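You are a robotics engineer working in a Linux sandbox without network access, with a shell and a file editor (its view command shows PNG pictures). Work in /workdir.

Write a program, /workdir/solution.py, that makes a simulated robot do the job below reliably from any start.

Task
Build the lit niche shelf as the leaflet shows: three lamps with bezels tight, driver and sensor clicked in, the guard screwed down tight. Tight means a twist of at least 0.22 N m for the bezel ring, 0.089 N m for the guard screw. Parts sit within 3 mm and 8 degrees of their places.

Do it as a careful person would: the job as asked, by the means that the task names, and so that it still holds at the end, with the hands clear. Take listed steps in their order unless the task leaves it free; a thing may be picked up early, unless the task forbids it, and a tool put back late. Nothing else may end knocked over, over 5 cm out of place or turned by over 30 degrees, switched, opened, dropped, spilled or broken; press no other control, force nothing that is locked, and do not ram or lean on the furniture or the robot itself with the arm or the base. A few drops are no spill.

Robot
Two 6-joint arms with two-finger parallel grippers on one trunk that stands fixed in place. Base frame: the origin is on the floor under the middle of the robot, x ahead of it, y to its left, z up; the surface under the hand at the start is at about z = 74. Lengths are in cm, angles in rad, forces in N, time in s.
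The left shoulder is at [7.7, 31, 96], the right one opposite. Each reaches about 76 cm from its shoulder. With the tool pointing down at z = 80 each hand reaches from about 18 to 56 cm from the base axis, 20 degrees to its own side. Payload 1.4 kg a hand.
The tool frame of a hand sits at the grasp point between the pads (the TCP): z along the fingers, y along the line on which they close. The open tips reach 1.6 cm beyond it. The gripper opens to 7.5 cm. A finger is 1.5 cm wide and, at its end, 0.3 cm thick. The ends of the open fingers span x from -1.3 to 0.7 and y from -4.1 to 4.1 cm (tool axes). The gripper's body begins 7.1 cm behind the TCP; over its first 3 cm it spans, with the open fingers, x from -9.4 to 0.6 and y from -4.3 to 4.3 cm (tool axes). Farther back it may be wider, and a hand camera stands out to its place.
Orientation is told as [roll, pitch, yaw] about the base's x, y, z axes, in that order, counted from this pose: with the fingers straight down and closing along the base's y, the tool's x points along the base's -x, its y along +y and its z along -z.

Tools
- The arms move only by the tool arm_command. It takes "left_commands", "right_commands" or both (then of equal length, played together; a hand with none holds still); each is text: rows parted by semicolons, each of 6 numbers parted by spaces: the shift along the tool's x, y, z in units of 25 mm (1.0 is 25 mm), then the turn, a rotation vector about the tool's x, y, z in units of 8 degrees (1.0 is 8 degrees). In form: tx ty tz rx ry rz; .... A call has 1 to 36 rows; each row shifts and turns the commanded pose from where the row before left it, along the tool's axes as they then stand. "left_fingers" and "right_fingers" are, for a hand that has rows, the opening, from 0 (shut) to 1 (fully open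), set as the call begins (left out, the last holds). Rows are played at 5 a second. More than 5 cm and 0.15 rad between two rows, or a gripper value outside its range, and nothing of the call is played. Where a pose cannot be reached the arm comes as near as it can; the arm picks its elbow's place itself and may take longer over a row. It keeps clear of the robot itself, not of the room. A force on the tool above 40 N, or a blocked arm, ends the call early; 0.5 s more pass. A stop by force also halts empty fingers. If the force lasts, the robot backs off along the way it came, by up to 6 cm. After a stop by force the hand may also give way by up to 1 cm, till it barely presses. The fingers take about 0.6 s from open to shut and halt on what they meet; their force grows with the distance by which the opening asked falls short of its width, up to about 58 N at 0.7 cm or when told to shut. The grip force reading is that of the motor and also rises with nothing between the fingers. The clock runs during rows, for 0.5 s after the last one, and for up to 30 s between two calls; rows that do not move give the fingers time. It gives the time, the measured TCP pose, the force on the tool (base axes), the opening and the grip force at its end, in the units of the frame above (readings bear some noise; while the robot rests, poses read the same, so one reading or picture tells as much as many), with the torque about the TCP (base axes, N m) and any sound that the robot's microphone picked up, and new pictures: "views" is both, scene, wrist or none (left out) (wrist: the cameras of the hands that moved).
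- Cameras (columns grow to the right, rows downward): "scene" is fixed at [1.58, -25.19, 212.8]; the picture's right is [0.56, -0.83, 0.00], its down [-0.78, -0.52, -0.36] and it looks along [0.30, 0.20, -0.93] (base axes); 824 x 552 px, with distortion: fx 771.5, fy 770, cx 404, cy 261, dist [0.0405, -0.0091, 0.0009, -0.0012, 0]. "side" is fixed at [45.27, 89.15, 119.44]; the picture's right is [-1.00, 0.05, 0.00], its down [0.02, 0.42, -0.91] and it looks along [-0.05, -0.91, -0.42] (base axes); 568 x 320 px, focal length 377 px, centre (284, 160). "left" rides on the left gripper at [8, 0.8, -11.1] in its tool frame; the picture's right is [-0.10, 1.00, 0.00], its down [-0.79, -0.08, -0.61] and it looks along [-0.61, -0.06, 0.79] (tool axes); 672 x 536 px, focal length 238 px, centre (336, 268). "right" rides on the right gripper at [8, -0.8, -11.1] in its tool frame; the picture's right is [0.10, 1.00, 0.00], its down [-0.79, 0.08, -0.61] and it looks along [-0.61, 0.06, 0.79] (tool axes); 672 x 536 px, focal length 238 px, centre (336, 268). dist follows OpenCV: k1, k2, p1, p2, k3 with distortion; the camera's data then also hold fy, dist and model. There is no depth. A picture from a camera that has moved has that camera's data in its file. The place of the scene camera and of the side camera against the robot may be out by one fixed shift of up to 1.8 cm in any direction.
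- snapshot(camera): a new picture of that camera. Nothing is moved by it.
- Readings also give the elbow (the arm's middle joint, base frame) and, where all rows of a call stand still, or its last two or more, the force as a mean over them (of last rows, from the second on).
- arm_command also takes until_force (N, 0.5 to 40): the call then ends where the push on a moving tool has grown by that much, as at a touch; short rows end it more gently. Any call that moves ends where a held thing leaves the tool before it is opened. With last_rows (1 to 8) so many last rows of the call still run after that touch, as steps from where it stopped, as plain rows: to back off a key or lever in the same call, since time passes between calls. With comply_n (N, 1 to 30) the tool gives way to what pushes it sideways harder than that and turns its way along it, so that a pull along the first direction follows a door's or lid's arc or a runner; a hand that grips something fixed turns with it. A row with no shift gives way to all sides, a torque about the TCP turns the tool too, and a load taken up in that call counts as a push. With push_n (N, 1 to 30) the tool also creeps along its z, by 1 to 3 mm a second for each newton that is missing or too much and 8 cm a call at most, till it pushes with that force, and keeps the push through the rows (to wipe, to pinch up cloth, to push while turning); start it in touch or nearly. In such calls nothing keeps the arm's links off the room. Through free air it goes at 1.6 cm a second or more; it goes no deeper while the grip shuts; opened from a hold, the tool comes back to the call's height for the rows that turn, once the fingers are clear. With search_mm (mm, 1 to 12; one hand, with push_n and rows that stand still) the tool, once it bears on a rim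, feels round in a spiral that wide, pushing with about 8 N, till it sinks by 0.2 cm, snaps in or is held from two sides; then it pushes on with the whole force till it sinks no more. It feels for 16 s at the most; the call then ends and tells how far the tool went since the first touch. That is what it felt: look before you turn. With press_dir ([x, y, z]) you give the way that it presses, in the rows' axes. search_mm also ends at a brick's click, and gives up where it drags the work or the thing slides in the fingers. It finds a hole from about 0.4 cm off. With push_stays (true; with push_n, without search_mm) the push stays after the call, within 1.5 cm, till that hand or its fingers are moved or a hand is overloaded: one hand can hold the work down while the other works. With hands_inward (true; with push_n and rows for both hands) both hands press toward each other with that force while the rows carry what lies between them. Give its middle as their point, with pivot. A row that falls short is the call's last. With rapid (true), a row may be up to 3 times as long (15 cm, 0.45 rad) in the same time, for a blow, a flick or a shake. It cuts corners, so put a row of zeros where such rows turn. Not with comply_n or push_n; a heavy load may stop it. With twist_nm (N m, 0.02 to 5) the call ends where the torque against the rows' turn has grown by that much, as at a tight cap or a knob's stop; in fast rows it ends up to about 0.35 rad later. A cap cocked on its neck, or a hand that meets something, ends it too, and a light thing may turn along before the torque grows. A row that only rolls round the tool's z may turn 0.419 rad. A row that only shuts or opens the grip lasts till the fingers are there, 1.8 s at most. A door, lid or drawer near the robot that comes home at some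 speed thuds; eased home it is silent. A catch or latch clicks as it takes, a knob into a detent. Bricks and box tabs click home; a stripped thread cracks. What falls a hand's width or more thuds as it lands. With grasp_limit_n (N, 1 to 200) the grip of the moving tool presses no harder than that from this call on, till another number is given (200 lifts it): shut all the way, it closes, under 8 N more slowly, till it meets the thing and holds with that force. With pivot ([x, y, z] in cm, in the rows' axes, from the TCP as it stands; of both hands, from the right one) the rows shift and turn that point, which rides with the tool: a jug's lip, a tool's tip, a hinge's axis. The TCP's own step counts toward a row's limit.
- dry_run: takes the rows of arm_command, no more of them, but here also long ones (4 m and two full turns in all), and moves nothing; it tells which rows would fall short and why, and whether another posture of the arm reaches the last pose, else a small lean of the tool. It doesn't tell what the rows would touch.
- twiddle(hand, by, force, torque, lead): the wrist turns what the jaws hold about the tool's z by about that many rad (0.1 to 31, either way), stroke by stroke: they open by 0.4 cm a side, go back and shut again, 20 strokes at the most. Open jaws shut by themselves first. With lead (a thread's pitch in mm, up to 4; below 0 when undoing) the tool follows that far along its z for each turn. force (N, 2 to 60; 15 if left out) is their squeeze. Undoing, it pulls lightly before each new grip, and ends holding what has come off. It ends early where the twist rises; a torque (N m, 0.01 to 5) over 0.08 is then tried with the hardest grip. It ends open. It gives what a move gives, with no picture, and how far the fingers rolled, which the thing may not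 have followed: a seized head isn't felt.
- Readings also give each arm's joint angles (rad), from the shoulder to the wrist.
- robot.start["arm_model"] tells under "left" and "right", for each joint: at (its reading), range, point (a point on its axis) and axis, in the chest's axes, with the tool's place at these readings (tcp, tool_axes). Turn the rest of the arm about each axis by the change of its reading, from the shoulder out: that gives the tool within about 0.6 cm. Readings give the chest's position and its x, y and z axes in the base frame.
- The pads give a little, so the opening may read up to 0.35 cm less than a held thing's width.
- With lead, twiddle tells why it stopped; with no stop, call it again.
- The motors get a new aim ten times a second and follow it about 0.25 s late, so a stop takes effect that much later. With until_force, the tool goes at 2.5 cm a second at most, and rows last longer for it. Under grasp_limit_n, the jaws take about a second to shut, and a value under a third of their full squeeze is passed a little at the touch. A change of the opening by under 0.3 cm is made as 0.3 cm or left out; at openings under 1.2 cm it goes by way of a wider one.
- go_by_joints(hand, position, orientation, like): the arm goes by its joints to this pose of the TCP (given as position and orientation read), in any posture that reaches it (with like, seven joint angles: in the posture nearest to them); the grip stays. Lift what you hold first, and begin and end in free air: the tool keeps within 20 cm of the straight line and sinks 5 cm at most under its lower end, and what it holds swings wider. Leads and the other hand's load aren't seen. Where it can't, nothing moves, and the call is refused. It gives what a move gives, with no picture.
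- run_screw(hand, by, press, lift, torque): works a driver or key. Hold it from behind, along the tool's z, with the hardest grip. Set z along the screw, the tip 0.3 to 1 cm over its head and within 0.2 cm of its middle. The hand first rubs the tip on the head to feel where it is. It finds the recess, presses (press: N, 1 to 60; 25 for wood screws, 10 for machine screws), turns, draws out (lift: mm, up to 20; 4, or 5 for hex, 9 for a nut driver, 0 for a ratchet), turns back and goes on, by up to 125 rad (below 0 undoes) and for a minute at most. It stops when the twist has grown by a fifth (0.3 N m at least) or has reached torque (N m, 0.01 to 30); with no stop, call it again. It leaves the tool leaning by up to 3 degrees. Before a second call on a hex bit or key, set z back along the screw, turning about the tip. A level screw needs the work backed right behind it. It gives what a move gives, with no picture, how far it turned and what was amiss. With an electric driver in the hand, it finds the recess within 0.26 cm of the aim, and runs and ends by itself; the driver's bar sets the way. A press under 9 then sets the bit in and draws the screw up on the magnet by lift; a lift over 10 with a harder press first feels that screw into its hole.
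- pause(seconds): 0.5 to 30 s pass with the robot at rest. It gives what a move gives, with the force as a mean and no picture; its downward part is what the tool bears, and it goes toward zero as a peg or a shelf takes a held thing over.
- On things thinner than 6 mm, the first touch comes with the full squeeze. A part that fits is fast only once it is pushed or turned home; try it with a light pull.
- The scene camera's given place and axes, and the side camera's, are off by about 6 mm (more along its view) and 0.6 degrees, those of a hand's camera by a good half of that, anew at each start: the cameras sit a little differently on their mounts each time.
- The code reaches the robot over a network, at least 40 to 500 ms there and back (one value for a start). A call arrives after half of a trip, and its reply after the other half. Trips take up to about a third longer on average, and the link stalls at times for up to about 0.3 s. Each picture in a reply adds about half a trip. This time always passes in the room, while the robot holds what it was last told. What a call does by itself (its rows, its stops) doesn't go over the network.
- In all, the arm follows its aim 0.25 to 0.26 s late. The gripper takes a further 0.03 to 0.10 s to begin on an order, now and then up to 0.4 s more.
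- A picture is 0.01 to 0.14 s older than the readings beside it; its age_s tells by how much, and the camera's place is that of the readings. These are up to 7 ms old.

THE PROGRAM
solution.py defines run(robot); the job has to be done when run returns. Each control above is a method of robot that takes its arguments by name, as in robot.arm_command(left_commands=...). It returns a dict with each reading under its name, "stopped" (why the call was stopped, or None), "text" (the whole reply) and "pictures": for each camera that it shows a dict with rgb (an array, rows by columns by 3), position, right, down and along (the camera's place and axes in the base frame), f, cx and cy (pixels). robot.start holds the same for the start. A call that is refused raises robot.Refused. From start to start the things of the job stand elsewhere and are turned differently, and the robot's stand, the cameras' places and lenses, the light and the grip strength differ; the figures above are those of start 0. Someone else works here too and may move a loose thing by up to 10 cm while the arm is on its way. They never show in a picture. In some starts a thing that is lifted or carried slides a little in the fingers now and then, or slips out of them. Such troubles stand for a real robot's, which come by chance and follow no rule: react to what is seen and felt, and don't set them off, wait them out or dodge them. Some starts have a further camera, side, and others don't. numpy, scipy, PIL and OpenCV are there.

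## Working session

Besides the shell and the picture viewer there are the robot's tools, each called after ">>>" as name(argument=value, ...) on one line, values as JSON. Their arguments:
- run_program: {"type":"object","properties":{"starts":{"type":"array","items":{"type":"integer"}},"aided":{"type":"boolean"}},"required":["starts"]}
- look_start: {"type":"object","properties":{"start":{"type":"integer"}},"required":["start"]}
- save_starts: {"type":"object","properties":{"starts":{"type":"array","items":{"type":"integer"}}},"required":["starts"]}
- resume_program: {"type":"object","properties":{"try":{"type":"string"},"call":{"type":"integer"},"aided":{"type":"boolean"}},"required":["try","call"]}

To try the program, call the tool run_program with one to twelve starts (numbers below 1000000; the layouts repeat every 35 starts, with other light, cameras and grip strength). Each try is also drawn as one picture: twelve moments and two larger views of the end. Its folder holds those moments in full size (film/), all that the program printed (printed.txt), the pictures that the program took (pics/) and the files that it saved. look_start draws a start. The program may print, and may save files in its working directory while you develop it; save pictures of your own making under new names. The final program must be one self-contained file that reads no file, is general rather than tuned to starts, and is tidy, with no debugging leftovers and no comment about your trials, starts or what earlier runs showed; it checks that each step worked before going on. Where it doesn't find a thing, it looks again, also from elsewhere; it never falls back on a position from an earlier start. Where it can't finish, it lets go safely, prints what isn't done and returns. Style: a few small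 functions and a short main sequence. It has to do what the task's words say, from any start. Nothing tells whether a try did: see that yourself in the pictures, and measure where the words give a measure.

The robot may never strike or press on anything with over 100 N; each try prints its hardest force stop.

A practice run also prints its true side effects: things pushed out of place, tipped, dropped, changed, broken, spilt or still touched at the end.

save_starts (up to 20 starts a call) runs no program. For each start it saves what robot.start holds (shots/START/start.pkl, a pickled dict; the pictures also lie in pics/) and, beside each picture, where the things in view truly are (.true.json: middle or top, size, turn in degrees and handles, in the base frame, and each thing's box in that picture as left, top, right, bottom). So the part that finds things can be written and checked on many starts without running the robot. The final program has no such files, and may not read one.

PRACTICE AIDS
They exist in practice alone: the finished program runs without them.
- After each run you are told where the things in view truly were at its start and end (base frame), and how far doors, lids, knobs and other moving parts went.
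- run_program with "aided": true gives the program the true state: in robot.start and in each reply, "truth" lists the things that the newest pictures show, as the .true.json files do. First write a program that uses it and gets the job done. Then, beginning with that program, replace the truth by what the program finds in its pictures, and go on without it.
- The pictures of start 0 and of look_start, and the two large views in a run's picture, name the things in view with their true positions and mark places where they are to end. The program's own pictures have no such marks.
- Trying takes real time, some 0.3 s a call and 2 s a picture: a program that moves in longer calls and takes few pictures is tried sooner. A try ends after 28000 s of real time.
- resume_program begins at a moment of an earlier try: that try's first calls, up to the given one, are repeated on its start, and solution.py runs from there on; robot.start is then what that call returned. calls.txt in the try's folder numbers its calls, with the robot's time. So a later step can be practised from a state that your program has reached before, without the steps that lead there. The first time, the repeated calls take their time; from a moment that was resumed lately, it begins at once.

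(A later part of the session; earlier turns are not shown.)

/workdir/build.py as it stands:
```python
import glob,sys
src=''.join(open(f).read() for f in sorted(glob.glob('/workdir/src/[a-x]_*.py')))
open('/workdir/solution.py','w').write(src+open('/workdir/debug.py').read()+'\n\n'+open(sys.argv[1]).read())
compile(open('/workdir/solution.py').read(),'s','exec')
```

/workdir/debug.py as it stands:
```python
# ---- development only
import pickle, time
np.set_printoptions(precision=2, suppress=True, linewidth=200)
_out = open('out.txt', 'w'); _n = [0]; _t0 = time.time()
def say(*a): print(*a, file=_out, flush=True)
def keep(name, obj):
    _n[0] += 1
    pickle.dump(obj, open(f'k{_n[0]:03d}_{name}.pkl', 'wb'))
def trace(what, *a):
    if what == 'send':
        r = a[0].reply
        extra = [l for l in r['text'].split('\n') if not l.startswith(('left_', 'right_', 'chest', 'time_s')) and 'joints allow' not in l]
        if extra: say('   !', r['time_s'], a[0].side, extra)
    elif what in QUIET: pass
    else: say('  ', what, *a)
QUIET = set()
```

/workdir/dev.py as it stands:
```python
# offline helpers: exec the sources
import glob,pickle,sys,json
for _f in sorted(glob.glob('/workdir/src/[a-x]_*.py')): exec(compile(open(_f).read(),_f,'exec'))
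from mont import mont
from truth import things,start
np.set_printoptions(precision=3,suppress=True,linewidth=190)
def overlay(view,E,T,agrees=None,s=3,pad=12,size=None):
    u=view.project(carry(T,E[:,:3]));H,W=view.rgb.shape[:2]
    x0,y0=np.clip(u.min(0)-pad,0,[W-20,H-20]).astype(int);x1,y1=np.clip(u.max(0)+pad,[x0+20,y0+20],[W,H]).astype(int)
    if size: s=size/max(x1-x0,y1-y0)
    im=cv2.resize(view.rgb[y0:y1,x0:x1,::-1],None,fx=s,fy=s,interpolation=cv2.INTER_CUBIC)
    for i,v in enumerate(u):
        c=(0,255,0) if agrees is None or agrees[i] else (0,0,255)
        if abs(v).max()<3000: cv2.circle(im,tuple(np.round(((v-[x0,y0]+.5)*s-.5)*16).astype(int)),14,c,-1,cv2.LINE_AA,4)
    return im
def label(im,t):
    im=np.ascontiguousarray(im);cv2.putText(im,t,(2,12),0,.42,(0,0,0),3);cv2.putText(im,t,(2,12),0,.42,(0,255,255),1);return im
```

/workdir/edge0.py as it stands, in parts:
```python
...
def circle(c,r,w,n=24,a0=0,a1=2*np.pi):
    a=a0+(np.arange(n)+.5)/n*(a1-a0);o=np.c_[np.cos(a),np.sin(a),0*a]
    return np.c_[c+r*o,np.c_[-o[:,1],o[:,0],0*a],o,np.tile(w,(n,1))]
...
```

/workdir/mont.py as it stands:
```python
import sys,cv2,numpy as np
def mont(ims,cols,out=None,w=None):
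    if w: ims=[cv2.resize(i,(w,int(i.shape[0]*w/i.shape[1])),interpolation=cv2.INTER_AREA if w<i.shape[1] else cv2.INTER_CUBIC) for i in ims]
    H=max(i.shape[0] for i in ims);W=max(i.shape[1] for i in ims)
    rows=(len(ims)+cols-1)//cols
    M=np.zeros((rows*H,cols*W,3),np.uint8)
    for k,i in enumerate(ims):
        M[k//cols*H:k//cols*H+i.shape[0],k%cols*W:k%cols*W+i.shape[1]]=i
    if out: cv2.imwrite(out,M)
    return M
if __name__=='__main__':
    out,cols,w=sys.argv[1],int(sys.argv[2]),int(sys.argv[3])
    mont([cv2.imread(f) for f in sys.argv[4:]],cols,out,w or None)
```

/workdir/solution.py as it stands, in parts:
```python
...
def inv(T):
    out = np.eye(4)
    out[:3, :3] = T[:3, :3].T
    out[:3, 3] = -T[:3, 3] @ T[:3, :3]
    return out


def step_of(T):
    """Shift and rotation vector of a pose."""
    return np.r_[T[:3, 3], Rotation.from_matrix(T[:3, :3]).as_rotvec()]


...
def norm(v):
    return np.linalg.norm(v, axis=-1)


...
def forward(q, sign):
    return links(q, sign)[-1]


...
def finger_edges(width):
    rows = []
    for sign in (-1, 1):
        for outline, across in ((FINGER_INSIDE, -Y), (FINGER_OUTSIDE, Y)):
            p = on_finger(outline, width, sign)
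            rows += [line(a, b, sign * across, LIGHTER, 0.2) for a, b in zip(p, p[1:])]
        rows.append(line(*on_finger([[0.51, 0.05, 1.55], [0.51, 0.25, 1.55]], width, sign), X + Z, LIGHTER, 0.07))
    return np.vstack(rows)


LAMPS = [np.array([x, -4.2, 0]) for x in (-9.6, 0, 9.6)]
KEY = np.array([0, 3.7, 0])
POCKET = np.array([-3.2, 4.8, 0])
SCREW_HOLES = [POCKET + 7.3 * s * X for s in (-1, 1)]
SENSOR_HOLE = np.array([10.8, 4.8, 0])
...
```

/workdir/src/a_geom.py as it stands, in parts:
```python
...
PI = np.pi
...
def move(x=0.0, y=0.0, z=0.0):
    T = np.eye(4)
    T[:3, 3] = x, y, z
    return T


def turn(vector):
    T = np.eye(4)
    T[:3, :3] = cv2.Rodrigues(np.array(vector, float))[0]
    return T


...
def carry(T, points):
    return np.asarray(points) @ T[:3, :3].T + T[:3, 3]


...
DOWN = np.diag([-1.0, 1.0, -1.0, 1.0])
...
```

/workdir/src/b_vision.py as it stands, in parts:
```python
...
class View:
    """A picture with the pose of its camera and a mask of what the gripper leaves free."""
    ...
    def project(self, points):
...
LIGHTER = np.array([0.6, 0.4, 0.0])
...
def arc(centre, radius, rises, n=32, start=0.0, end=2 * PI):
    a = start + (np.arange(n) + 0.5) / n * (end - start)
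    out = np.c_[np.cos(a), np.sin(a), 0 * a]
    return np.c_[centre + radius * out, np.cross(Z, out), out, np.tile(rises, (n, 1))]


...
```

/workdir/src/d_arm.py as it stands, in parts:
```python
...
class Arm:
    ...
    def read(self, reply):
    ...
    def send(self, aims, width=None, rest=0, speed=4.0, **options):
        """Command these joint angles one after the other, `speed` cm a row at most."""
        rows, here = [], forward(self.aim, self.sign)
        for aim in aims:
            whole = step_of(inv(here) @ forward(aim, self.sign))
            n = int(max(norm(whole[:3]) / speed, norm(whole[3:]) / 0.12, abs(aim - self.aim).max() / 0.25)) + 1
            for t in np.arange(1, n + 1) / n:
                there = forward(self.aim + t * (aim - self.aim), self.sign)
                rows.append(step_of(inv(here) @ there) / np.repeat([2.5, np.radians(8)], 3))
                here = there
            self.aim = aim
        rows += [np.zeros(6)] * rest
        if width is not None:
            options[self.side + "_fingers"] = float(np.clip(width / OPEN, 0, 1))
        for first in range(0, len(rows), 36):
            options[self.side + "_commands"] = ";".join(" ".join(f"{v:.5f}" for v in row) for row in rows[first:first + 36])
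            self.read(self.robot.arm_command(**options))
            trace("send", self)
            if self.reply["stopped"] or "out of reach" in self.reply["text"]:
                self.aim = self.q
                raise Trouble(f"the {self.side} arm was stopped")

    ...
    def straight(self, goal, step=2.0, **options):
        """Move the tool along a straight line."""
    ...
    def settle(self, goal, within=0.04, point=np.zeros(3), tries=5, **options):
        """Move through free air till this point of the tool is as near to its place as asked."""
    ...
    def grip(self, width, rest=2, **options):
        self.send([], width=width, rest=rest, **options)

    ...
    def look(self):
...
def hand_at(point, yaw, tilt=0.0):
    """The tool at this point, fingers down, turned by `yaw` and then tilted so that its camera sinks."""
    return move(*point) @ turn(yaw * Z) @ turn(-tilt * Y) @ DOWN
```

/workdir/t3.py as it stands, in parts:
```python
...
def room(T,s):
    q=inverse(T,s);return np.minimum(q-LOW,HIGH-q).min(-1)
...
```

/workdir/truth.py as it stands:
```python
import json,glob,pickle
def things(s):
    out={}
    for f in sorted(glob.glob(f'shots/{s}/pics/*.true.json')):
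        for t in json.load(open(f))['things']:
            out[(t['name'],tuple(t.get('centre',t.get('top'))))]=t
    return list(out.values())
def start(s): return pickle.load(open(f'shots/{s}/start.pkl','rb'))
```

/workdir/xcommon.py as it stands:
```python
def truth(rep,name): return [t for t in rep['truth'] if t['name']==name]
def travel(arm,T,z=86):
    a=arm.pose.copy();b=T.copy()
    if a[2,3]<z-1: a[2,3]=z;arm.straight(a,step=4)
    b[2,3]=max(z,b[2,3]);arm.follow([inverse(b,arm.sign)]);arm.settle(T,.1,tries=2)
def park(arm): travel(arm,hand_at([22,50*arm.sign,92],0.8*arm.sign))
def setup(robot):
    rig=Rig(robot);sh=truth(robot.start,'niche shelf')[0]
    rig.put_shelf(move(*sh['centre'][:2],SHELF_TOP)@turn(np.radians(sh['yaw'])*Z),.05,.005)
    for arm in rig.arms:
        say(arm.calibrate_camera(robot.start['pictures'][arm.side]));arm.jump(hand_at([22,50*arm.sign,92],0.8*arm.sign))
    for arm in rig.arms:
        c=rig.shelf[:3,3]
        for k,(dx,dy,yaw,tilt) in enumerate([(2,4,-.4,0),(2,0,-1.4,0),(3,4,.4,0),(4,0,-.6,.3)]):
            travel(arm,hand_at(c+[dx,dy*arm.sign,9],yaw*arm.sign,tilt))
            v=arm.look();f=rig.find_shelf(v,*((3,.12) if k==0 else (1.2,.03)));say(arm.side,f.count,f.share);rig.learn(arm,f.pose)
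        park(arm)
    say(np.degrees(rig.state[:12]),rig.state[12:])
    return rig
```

```bash
cd /workdir && cat > x1.py <<'E'
def run(robot):
    rig=setup(robot);QUIET.add('settle');L,R=rig.arms;st=robot.start
    def show(arm,other,name,t,top,yaw,w,depth=1.0):
        c=np.r_[t[:2],top+1.55-depth];G=hand_at(c,yaw)
        arm.grip(w);travel(arm,move(z=3)@G);keep(name+'_above',(arm.look().__dict__,arm.pose));arm.settle(G,.08);arm.grip(0,rest=4)
        say(name,'width',arm.width,arm.reply[arm.side+'_grasp_force']);G=arm.pose
        arm.straight(move(z=4)@G);keep(name+'_held',(arm.look().__dict__,arm.pose))
        s=arm.sign
        H=move(30,2*s,86)@turn(-s*1.3*X)@DOWN
        say('room',arm.room(H));travel(arm,H,88)
        V=hand_at([30,1*s,86+10-11.1],-s*.6)@move(-7.5);say('room',other.room(V))
        travel(other,move(y=-10*s)@V,88);other.settle(V,.2)
        keep(name+'_side',(other.look().__dict__,arm.pose))
        other.straight(move(y=-10*s,z=3)@V)
        V=move(37.5,-1*s,86)@turn(s*1.3*X)@DOWN
        travel(other,move(y=-10*s)@V,88);other.settle(V,.2)
        keep(name+'_under',(other.look().__dict__,arm.pose))
        other.straight(move(y=-10*s,z=3)@V)
        park(other);travel(arm,move(z=4)@G);arm.settle(G,.08);arm.grip(w);arm.straight(move(z=4)@G)
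    R.grip(0)
    t=truth(st,'lamp housing')[2];show(L,R,'housing',t['centre'],t['foot_top_z'][1],0,6.5)
    t=truth(st,'light module')[2];show(L,R,'module',t['centre'],t['foot_top_z'][1],0,6)
    t=truth(st,'diffuser')[1];show(L,R,'diffuser',t['centre'],t['foot_top_z'][1],0,6.5,.8)
    park(L);L.grip(0)
    t=truth(st,'bezel ring')[1];show(R,L,'bezel',t['centre'],t['foot_top_z'][1],0,7.5,1.5)
    t=truth(st,'touch sensor')[0];show(R,L,'sensor',t['centre'],t['foot_top_z'][1],0,4,.6)
    t=truth(st,'plug-in driver')[0];show(R,L,'driver',t['centre'],t['foot_top_z'][1],PI/2,5.5,1.2)
    t=truth(st,'driver guard')[0];show(R,L,'guard',t['centre'],t['foot_top_z'][1],PI/2,5.8,1.0)
E
cat xcommon.py x1.py > /tmp/m.py && python3 build.py /tmp/m.py && cat > b.sh <<'E'
#!/bin/bash
# build an experiment: b.sh x1.py
cd /workdir && cat xcommon.py "$@" > /tmp/m.py && python3 build.py /tmp/m.py
E
chmod +x b.sh
```

```text
(no output)
```

>>> run_program(starts=[16], aided=true)

```text
start 16: the program crashed; ended at 30 s after 20 calls; force stops 0; side effects: none; picture: runs/009_start16/film.png
truly, at the start (base frame, cm): niche shelf middle [33.7, 4.5, 75.4], turned -88.0 degrees; lamp housing middle [27.3, 47.6, 76.2], turned -90.0 degrees; light module middle [38.0, 45.5, 76.1], turned 177.0 degrees; diffuser middle [52.2, 43.3, 75.1], turned -137.0 degrees; lamp housing middle [27.3, 38.7, 76.2], turned -90.0 degrees; light module middle [37.1, 38.7, 76.2], turned -90.0 degrees; diffuser middle [45.1, 38.7, 75.5], turned -90.0 degrees; lamp housing middle [27.4, 29.7, 76.2], turned -90.0 degrees; light module middle [37.1, 29.7, 76.2], turned -90.0 degrees; diffuser middle [49.3, 26.3, 75.2], turned -125.0 degrees; driver guard middle [41.2, -25.5, 75.5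], turned -89.0 degrees; bezel ring middle [26.0, -17.0, 76.0], turned -90.0 degrees; bezel ring middle [26.0, -26.0, 76.0], turned -90.0 degrees; bezel ring middle [27.9, -34.4, 76.0], turned -167.0 degrees; plug-in driver middle [34.0, -20.8, 76.6], turned -90.0 degrees; touch sensor middle [41.3, -37.6, 76.0], turned -137.0 degrees
truly, at the end (base frame, cm): niche shelf middle [33.7, 4.5, 75.4], turned -88.0 degrees; lamp housing middle [27.3, 47.6, 76.2], turned -90.0 degrees; light module middle [38.0, 45.5, 76.1], turned 177.0 degrees; diffuser middle [52.2, 43.3, 75.1], turned -137.0 degrees; lamp housing middle [27.3, 38.7, 76.2], turned -90.0 degrees; light module middle [37.1, 38.7, 76.2], turned -90.0 degrees; diffuser middle [45.1, 38.7, 75.5], turned -90.0 degrees; lamp housing middle [27.4, 29.7, 76.2], turned -90.0 degrees; light module middle [37.1, 29.7, 76.2], turned -90.0 degrees; diffuser middle [49.3, 26.3, 75.2], turned -125.0 degrees; driver guard middle [41.2, -25.5, 75.5], turned -89.0 degrees; bezel ring middle [26.0, -17.0, 76.0], turned -90.0 degrees; bezel ring middle [26.0, -26.0, 76.0], turned -90.0 degrees; bezel ring middle [27.9, -34.4, 76.0], turned -167.0 degrees; plug-in driver middle [34.0, -20.8, 76.6], turned -90.0 degrees; touch sensor middle [41.3, -37.6, 76.0], turned -137.0 degrees
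Traceback (most recent call last):
  File "solution.py", line 566, in run
    rig=setup(robot);QUIET.add('settle');L,R=rig.arms;st=robot.start
  File "solution.py", line 560, in setup
    travel(arm,hand_at(c+[dx,dy*arm.sign,9],yaw*arm.sign,tilt))
    ~~~~~~^^^^^^^^^^^^^^^^^^^^^^^^^^^^^^^^^^^^^^^^^^^^^^^^^^^^^
  File "solution.py", line 550, in travel
    b[2,3]=max(z,b[2,3]);arm.follow([inverse(b,arm.sign)]);arm.settle(T,.1,tries=2)
                         ~~~~~~~~~~^^^^^^^^^^^^^^^^^^^^^^^
  File "solution.py", line 408, in follow
    self.send(aims, **options)
    ~~~~~~~~~^^^^^^^^^^^^^^^^^
  File "solution.py", line 392, in send
    self.read(self.robot.arm_command(**options))
              ~~~~~~~~~~~~~~~~~~~~~~^^^^^^^^^^^
Refused: row 13 steps farther than a row can; nothing moved
```

```bash
cd /workdir && python3 - <<'E'
s=open('src/d_arm.py').read()
old=s[s.index("        rows, here = [], forward(self.aim, self.sign)"):s.index("        rows += [np.zeros(6)] * rest")]
new='''        rows = []
        for aim in aims:
            n = int(abs(aim - self.aim).max() / 0.25) + 1
            while True:
                poses = [forward(q, self.sign) for q in np.linspace(self.aim, aim, n + 1)]
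                steps = np.array([step_of(inv(a) @ b) for a, b in zip(poses, poses[1:])])
                excess = max(norm(steps[:, :3]).max() / speed, norm(steps[:, 3:]).max() / 0.14)
                if excess <= 1:
                    break
                n = int(n * excess) + 1
            rows += list(steps / np.repeat([2.5, np.radians(8)], 3))
            self.aim = aim
'''
open('src/d_arm.py','w').write(s.replace(old,new))
b=open('build.py').read()
open('build.py','w').write('''import glob,sys
src=''.join(open(f).read() for f in sorted(glob.glob('/workdir/src/[a-x]_*.py')))
tail="""

_run = run
def run(robot):
    try: _run(robot)
    except Exception:
        import traceback; say(traceback.format_exc()); print('EXC')
"""
open('/workdir/solution.py','w').write(src+open('/workdir/debug.py').read()+'\\n\\n'+open(sys.argv[1]).read()+tail)
compile(open('/workdir/solution.py').read(),'s','exec')
''')
E
./b.sh x1.py
```

```text
(no output)
```

>>> run_program(starts=[16], aided=true)

```text
start 16: the program ran to its end; ended at 69 s after 44 calls; force stops 1, the hardest at 40 N; side effects: niche can2 is still touched; picture: runs/010_start16/film.png
truly, at the start (base frame, cm): niche shelf middle [33.7, 4.5, 75.4], turned -88.0 degrees; lamp housing middle [27.3, 47.6, 76.2], turned -90.0 degrees; light module middle [38.0, 45.5, 76.1], turned 177.0 degrees; diffuser middle [52.2, 43.3, 75.1], turned -137.0 degrees; lamp housing middle [27.3, 38.7, 76.2], turned -90.0 degrees; light module middle [37.1, 38.7, 76.2], turned -90.0 degrees; diffuser middle [45.1, 38.7, 75.5], turned -90.0 degrees; lamp housing middle [27.4, 29.7, 76.2], turned -90.0 degrees; light module middle [37.1, 29.7, 76.2], turned -90.0 degrees; diffuser middle [49.3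, 26.3, 75.2], turned -125.0 degrees; driver guard middle [41.2, -25.5, 75.5], turned -89.0 degrees; bezel ring middle [26.0, -17.0, 76.0], turned -90.0 degrees; bezel ring middle [26.0, -26.0, 76.0], turned -90.0 degrees; bezel ring middle [27.9, -34.4, 76.0], turned -167.0 degrees; plug-in driver middle [34.0, -20.8, 76.6], turned -90.0 degrees; touch sensor middle [41.3, -37.6, 76.0], turned -137.0 degrees
truly, at the end (base frame, cm): niche shelf middle [33.7, 4.5, 75.4], turned -88.0 degrees; lamp housing middle [27.3, 47.5, 76.2], turned -90.0 degrees; light module middle [37.9, 45.4, 76.1], turned 177.0 degrees; diffuser middle [52.2, 43.3, 75.1], turned -136.0 degrees; lamp housing middle [27.3, 38.6, 76.2], turned -89.0 degrees; light module middle [37.1, 38.6, 76.2], turned -90.0 degrees; diffuser middle [45.1, 38.7, 75.5], turned -90.0 degrees; lamp housing middle [27.4, 29.6, 76.3], turned -88.0 degrees; light module middle [37.1, 29.6, 76.2], turned -90.0 degrees; diffuser middle [49.3, 26.3, 75.2], turned -125.0 degrees; driver guard middle [41.2, -25.5, 75.5], turned -89.0 degrees; bezel ring middle [26.0, -17.0, 76.0], turned -90.0 degrees; bezel ring middle [26.0, -26.0, 76.0], turned -90.0 degrees; bezel ring middle [27.9, -34.4, 76.0], turned -167.0 degrees; plug-in driver middle [34.0, -20.8, 76.6], turned -90.0 degrees; touch sensor middle [41.3, -37.6, 76.0], turned -137.0 degrees
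EXC
```

```bash
cd /workdir && tail -32 runs/010_start16/out.txt | cut -c1-300; cat > kv.py <<'E'
# view kept pictures: kv.py run pattern out [w]
from dev import *
import os
def load(f):
    d=pickle.load(open(f,'rb'));v=View.__new__(View);v.__dict__=d[0];return (v,)+tuple(d[1:])
if __name__=='__main__':
    fs=[f for p in sys.argv[2].split(',') for f in sorted(glob.glob(f'runs/{sys.argv[1]}*/k*{p}*.pkl'))]
    ims=[]
    x0,y0,x1,y1=map(int,sys.argv[5].split(',')) if len(sys.argv)>5 else (136,20,536,370)
    for f in fs:
        v=load(f)[0];ims.append(label(cv2.resize(v.rgb[y0:y1,x0:x1,::-1],None,fx=int(sys.argv[4])/(x1-x0),fy=int(sys.argv[4])/(x1-x0),interpolation=cv2.INTER_CUBIC),os.path.basename(f)[1:-4]))
    mont(ims,int(sys.argv[3]),'v/a.png')
E
python3 kv.py 010 _ 3 400
```

```text
   learn right [ 0.06  0.53  0.01 -0.   -0.03  0.04] [ 0.12 -0.03  0.03 -0.   -0.01  0.  ]
   settle [-0.01  0.03 -0.06]
right 341 0.9884057971014493
   learn right [ 0.08  0.25  0.08 -0.   -0.    0.  ] [ 0.07  0.13  0.04 -0.   -0.    0.  ]
   settle [-0.01 -0.09 -0.07]
right 337 0.9466292134831461
   learn right [-0.14 -0.05  0.01 -0.   -0.   -0.  ] [-0.09 -0.04  0.   -0.   -0.   -0.  ]
   settle [-0.03  0.04  0.33]
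   settle [0.09 0.08 0.25]
right 321 0.9907407407407407
   learn right [-0.1   0.03 -0.05 -0.   -0.01  0.  ] [-0.07  0.02 -0.03 -0.   -0.    0.  ]
   settle [ 0.07 -0.18  0.02]
   settle [ 0.03 -0.05  0.03]
[ 1.04  0.12 -0.39  0.27  2.23 -2.08 -0.64  1.17 -1.84  2.16 -0.48 -3.12] [33.64  4.46 -1.54]
   ! 69.1 left ['stops so far: 1, the hardest at 40 N', 'stopped in row 2 (left hand): the force on the tool passed its limit at 40 N (the readings are from after the stop); the commanded pose is now the measured one']
Traceback (most recent call last):
  File "solution.py", line 600, in run
    try: _run(robot)
         ~~~~^^^^^^^
  File "solution.py", line 588, in run
    t=truth(st,'lamp housing')[2];show(L,R,'housing',t['centre'],t['foot_top_z'][1],0,6.5)
                                  ~~~~^^^^^^^^^^^^^^^^^^^^^^^^^^^^^^^^^^^^^^^^^^^^^^^^^^^^
  File "solution.py", line 572, in show
    arm.grip(w);travel(arm,move(z=3)@G);keep(name+'_above',(arm.look().__dict__,arm.pose));arm.settle(G,.08);arm.grip(0,rest=4)
                                                                                                             ~~~~~~~~^^^^^^^^^^
  File "solution.py", line 445, in grip
    self.send([], width=width, rest=rest, **options)
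    ~~~~~~~~~^^^^^^^^^^^^^^^^^^^^^^^^^^^^^^^^^^^^^^^
  File "solution.py", line 399, in send
    raise Trouble(f"the {self.side} arm was stopped")
<run_path>.Trouble: the left arm was stopped
```

View /workdir/v/a.png

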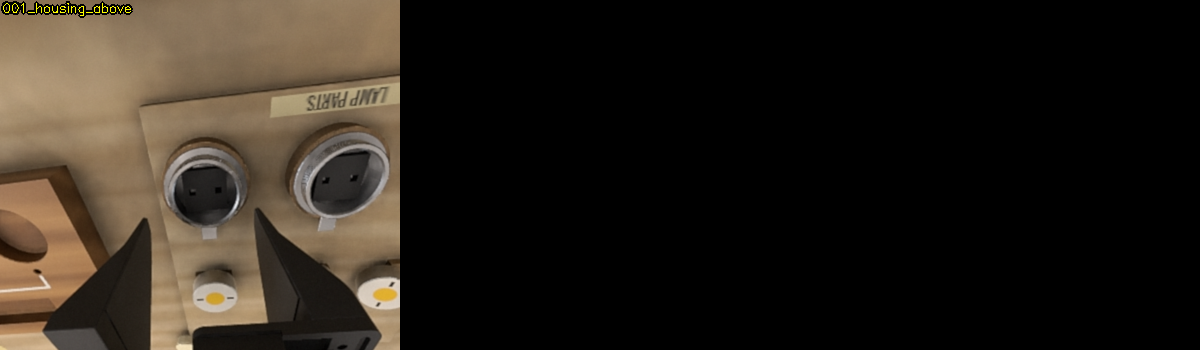

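```bash
cd /workdir && ls runs/010_start16/film; python3 -c "
import cv2,glob
for f in sorted(glob.glob('runs/010_start16/film/*'))[-3:]: print(f,cv2.imread(f).shape)
print(cv2.imread('runs/010_start16/film.png').shape)"; tail -4 runs/010_start16/calls.txt
```

```text
00_0s.png
01_7s.png
02_13s.png
03_19s.png
04_24s.png
05_30s.png
06_41s.png
07_46s.png
08_52s.png
09_58s.png
10_65s.png
11_69s.png
runs/010_start16/film/09_58s.png (400, 640, 3)
runs/010_start16/film/10_65s.png (400, 640, 3)
runs/010_start16/film/11_69s.png (400, 640, 3)
(1000, 1280, 3)
41 66.3 s arm_command
42 66.5 s snapshot
43 67.8 s arm_command
44 69.1 s arm_command
```

View /workdir/runs/010_start16/film.png

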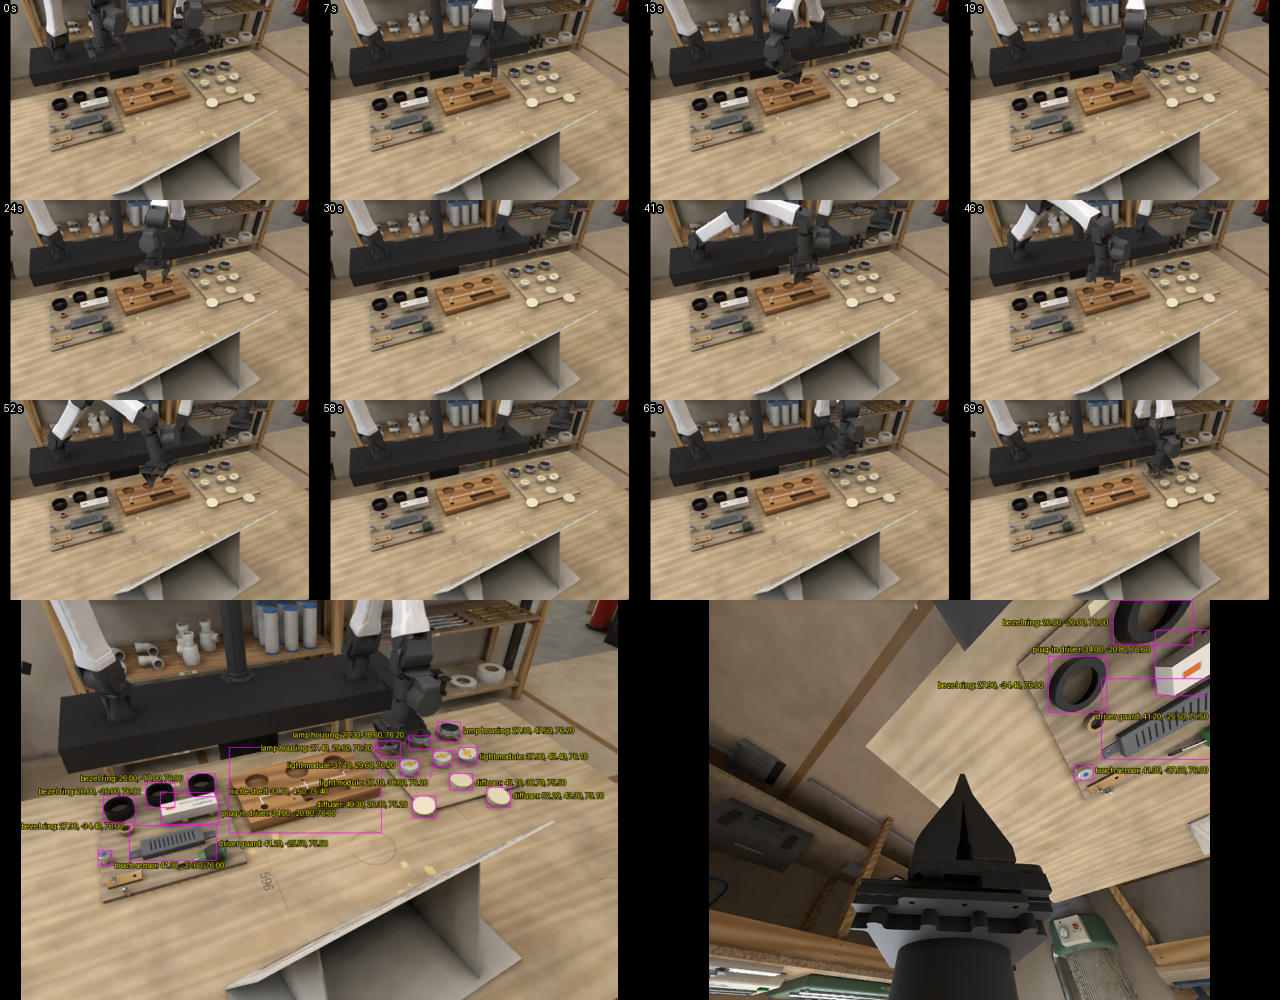

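```bash
cd /workdir && python3 - <<'E'
s=open('x1.py').read()
s=s.replace("arm.grip(0,rest=4)\n","say('f0',arm.force);arm.grip(0,rest=6,grasp_limit_n=12);say('f1',arm.force,arm.width,arm.reply[arm.side+'_grasp_force'],step_of(inv(G)@arm.pose));arm.grip(0,rest=3,grasp_limit_n=40)\n")
s=s.replace("show(L,R,'housing',t['centre'],t['foot_top_z'][1],0,6.5)","show(L,R,'housing',t['centre']-.65*X,t['foot_top_z'][1],0,6.5,.75)")
s=s.replace("R.grip(0)","R.grip(0.1)").replace("L.grip(0)","L.grip(0.1)")
open('x1.py','w').write(s)
E
./b.sh x1.py
```

```text
(no output)
```

>>> run_program(starts=[16], aided=true)

```text
start 16: the program ran to its end; ended at 482 s after 313 calls; force stops 0; side effects: none; picture: runs/011_start16/film.png
truly, at the start (base frame, cm): niche shelf middle [33.7, 4.5, 75.4], turned -88.0 degrees; lamp housing middle [27.3, 47.6, 76.2], turned -90.0 degrees; light module middle [38.0, 45.5, 76.1], turned 177.0 degrees; diffuser middle [52.2, 43.3, 75.1], turned -137.0 degrees; lamp housing middle [27.3, 38.7, 76.2], turned -90.0 degrees; light module middle [37.1, 38.7, 76.2], turned -90.0 degrees; diffuser middle [45.1, 38.7, 75.5], turned -90.0 degrees; lamp housing middle [27.4, 29.7, 76.2], turned -90.0 degrees; light module middle [37.1, 29.7, 76.2], turned -90.0 degrees; diffuser middle [49.3, 26.3, 75.2], turned -125.0 degrees; driver guard middle [41.2, -25.5, 75.5], turned -89.0 degrees; bezel ring middle [26.0, -17.0, 76.0], turned -90.0 degrees; bezel ring middle [26.0, -26.0, 76.0], turned -90.0 degrees; bezel ring middle [27.9, -34.4, 76.0], turned -167.0 degrees; plug-in driver middle [34.0, -20.8, 76.6], turned -90.0 degrees; touch sensor middle [41.3, -37.6, 76.0], turned -137.0 degrees
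truly, at the end (base frame, cm): niche shelf middle [41.3, -15.6, 75.4], turned -75.0 degrees; lamp housing middle [27.3, 47.6, 76.2], turned -90.0 degrees; light module middle [37.9, 45.5, 76.1], turned 177.0 degrees; diffuser middle [52.2, 43.3, 75.1], turned -137.0 degrees; lamp housing middle [27.3, 38.6, 76.2], turned -90.0 degrees; light module middle [37.1, 38.7, 76.2], turned -90.0 degrees; diffuser middle [45.1, 38.5, 75.5], turned -90.0 degrees; lamp housing middle [27.4, 29.6, 76.2], turned -90.0 degrees; light module middle [37.2, 29.4, 76.2], turned -90.0 degrees; diffuser middle [49.3, 26.3, 75.2], turned -125.0 degrees; driver guard middle [41.9, -23.5, 77.4], turned -91.0 degrees; bezel ring middle [31.8, -37.9, 76.0], turned -94.0 degrees; bezel ring middle [34.6, -45.5, 76.0], turned -81.0 degrees; bezel ring middle [37.8, -53.6, 76.0], turned -158.0 degrees; plug-in driver middle [39.0, -43.2, 77.3], turned -82.0 degrees; touch sensor middle [51.4, -54.2, 76.0], turned -129.0 degrees
```

```bash
cd /workdir && sed -n '/^\[/,$p' runs/011_start16/out.txt | cut -c1-200; python3 kv.py 011 housing,module,diffuser 4 330
```

```text
[ 0.95  0.12 -0.38  0.32  2.19 -2.15 -0.6   1.13 -1.79  2.12 -0.44 -3.11] [33.64  4.47 -1.54]
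f0 [ 1.3 -1.5 -1.5]
f1 [ 0.2 -0.2 -0.7] 4.91 10.3 [-0.12  0.15 -0.1  -0.01 -0.01 -0.01]
housing width 4.84 35.8
room 0.3953813482999424
room 0.5746134918387081
f0 [-0.1 -0.6  0.7]
f1 [-0.4  0.3  0. ] 4.1 12.4 [ 0.13 -0.    0.11 -0.    0.01 -0.01]
module width 4.1 36.1
room 0.3953813482999424
room 0.5746134918387081
f0 [-0.5 -0.5  0.9]
f1 [-1.1  0.5  0.5] 4.8 14.5 [ 0.16  0.07  0.15  0.   -0.   -0.  ]
diffuser width 4.76 35.2
room 0.3953813482999424
room 0.5746134918387081
f0 [-1.3 -2.   2.3]
f1 [-0.7  0.5 -0.7] 5.66 13.0 [ 0.12  0.    0.09 -0.    0.   -0.  ]
bezel width 5.62 34.2
room 0.4413069427221997
room 0.5431890909054888
f0 [-6.   1.7  1.7]
f1 [-1.2  0.5  0.6] 2.11 10.9 [-0.   -0.14  0.18  0.    0.    0.  ]
sensor width 2.07 35.3
room 0.4413069427221997
room 0.5431890909054888
f0 [0.2 1.2 0.7]
f1 [-3.7  0.7  3.2] 3.0 13.9 [ 0.41  1.79 -0.2  -0.07  0.01  0.02]
driver width 2.57 34.8
room 0.4413069427221997
room 0.5431890909054888
f0 [-1.3 -0.9  1. ]
f1 [-0.3 -0.2 -0.2] 4.25 15.2 [-0.1  -0.14  0.11 -0.    0.    0.  ]
guard width 4.25 35.2
room 0.4413069427221997
room 0.5431890909054888
```

View /workdir/v/a.png

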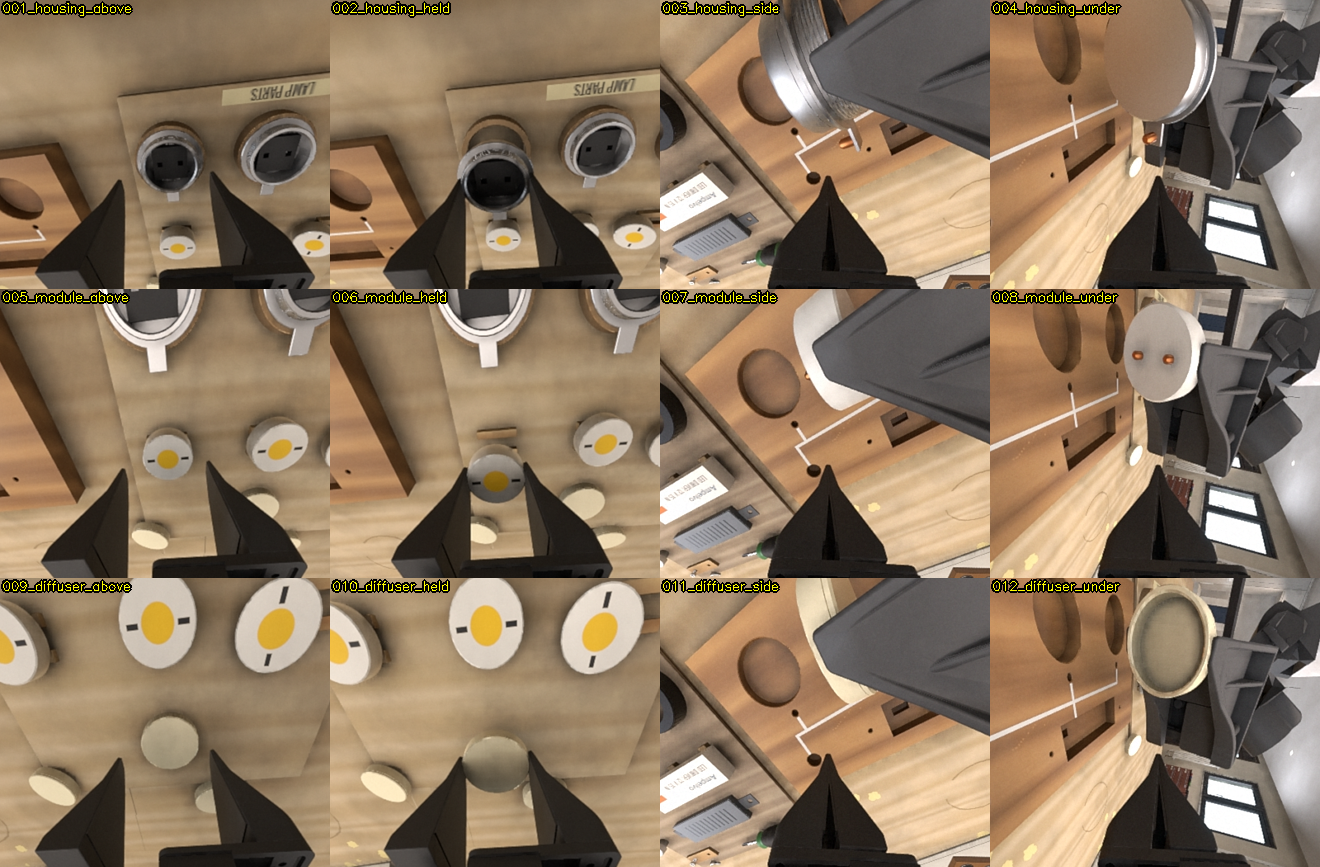

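```bash
cd /workdir && python3 kv.py 011 bezel,sensor,driver,guard 4 330 136,0,536,300
```

```text
(no output)
```

View /workdir/v/a.png

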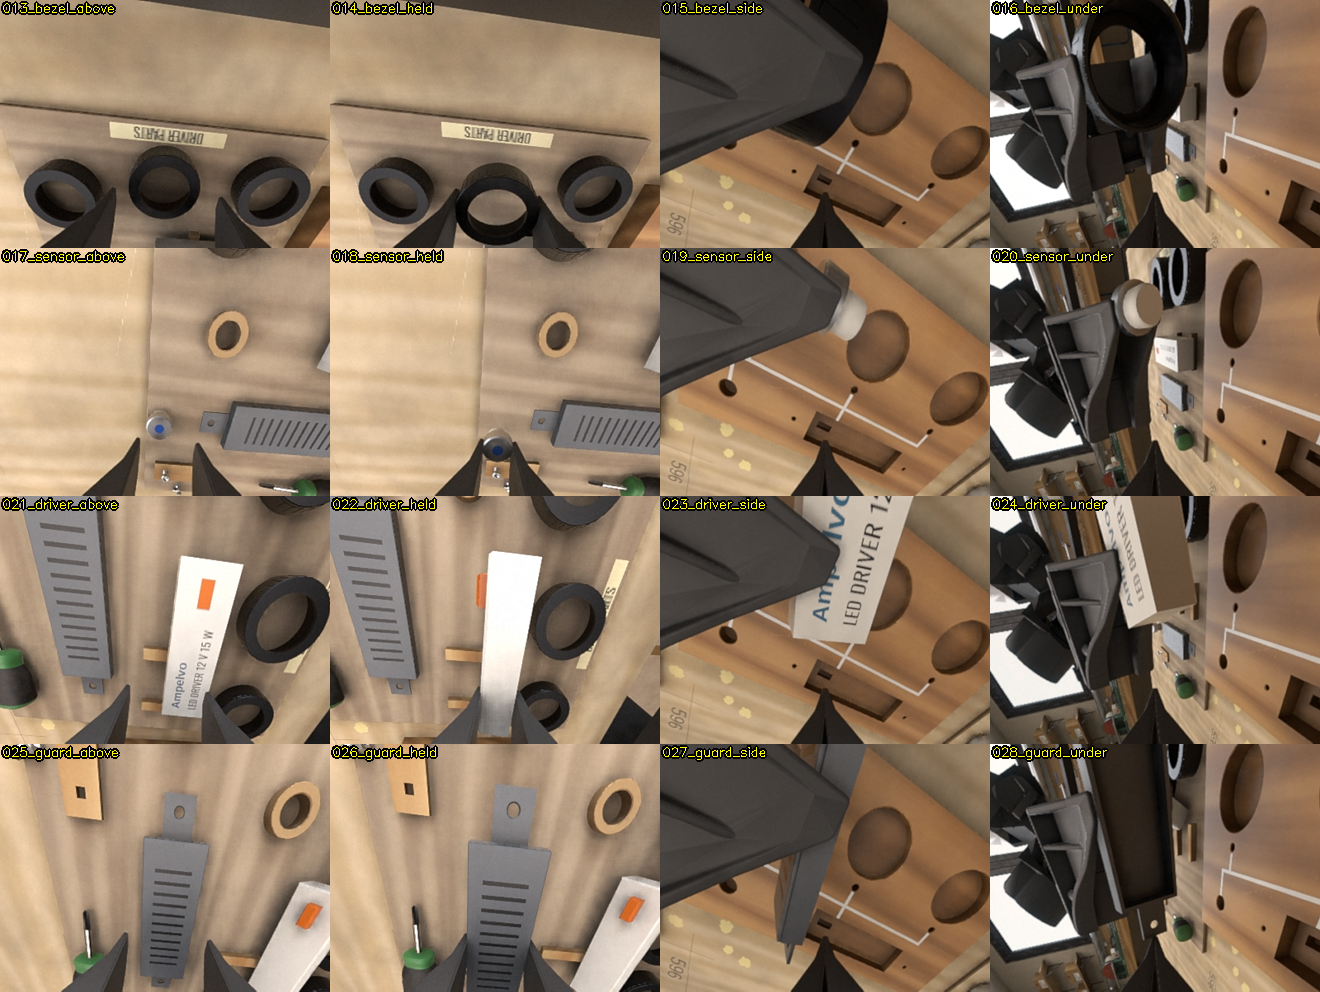

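```bash
cd /workdir && python3 mont.py v/a.png 3 420 runs/011_start16/film/0[6-9]* runs/011_start16/film/1*; tail -22 runs/011_start16/calls.txt | tr '\n' ';'
```

```text
292 449.8 s arm_command;293 450.8 s arm_command;294 452.8 s arm_command;295 454.0 s arm_command;296 455.0 s arm_command;297 455.9 s arm_command;298 456.9 s arm_command;299 457.2 s snapshot;300 459.3 s arm_command;301 462.9 s arm_command;302 463.8 s arm_command;303 464.8 s arm_command;304 469.3 s arm_command;305 470.7 s arm_command;306 472.1 s arm_command;307 474.2 s arm_command;308 475.6 s arm_command;309 477.0 s arm_command;310 478.1 s arm_command;311 479.3 s arm_command;312 480.7 s arm_command;313 482.0 s arm_command;
```

View /workdir/v/a.png

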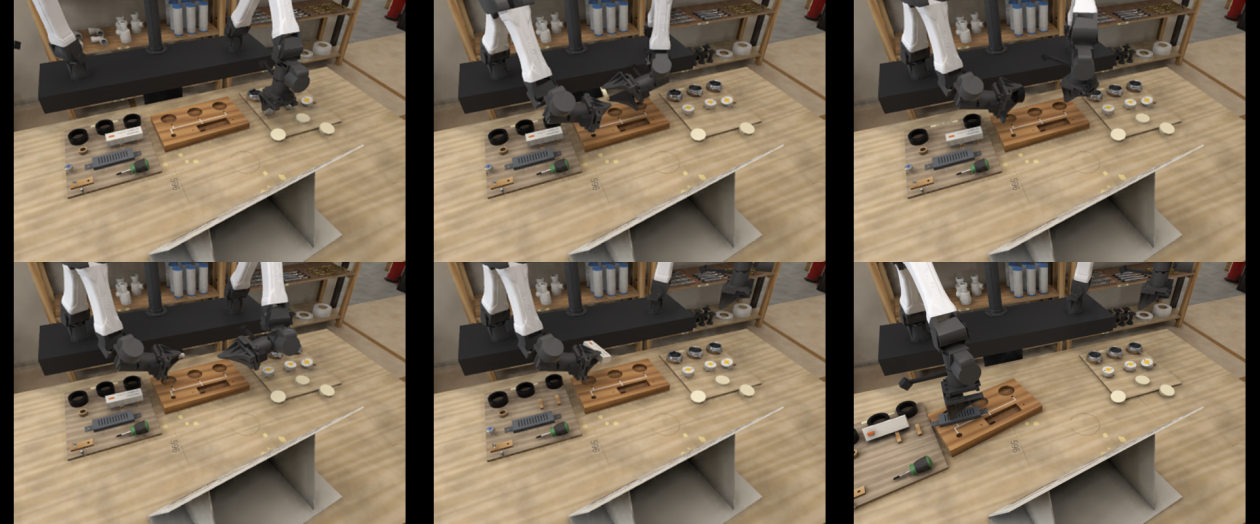

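```bash
cd /workdir && python3 kv.py 011 housing_side,housing_under,module_side,module_under,diffuser_side,diffuser_under 3 440 230,0,450,220
```

```text
(no output)
```

View /workdir/v/a.png

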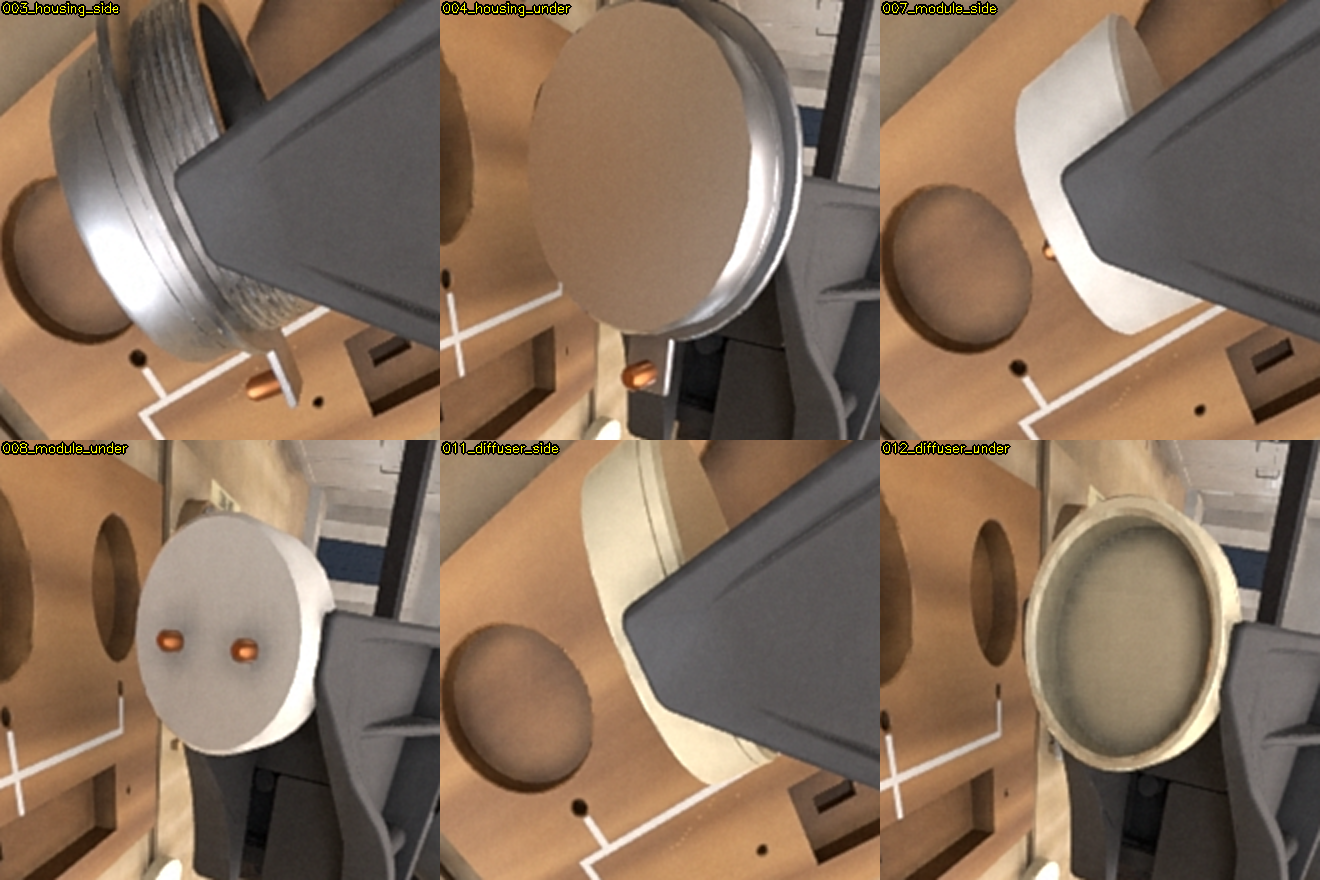

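```bash
cd /workdir && cat > t4.py <<'E'
from kv import *
def L(n): return load(glob.glob(f'runs/011*/k*{n}.pkl')[0])
def circ(r,z,c=(0,0),n=60): return arc(np.array([*c,z]),r,LIGHTER,n)
def draw(v,T,E,box,s):
    x0,y0,x1,y1=box
    im=cv2.resize(v.rgb[y0:y1,x0:x1,::-1],None,fx=s,fy=s,interpolation=cv2.INTER_CUBIC)
    for p in v.project(carry(T,E[:,:3])):
        if abs(p).max()<3000: cv2.circle(im,tuple(np.round(((p-[x0,y0]+.5)*s-.5)*16).astype(int)),14,(0,255,0),-1,cv2.LINE_AA,4)
    return im
if __name__=='__main__':
    ims=[]
    M={'housing':(np.vstack([circ(2.5,0),circ(2.2,0),circ(2.9,-1.3),circ(2.6,-2.6),circ(.22,-2.1,(3.7,0),12),circ(.22,-1.45,(3.7,0),12)]),[0.1,0,.85]),
       'module':(np.vstack([circ(2.1,0),circ(2.1,-1.8),circ(.2,-2.4,(0,.9),12),circ(.2,-2.4,(0,-.9),12)]),[-.13,0,.45]),
       'diffuser':(np.vstack([circ(2.45,0),circ(2.45,-1.2),circ(2.17,-1.2)]),[-.16,0,.6])}
    for k,(E,p) in M.items():
        for w in ('held','side','under'):
            v,P=L(k+'_'+w);T=P@move(*p)@DOWN
            ims.append(draw(v,T,E,(230,0,450,220) if w!='held' else (270,170,402,302),2 if w!='held' else 440/132))
    mont(ims,3,'v/a.png')
E
python3 t4.py
```

```text
(no output)
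```

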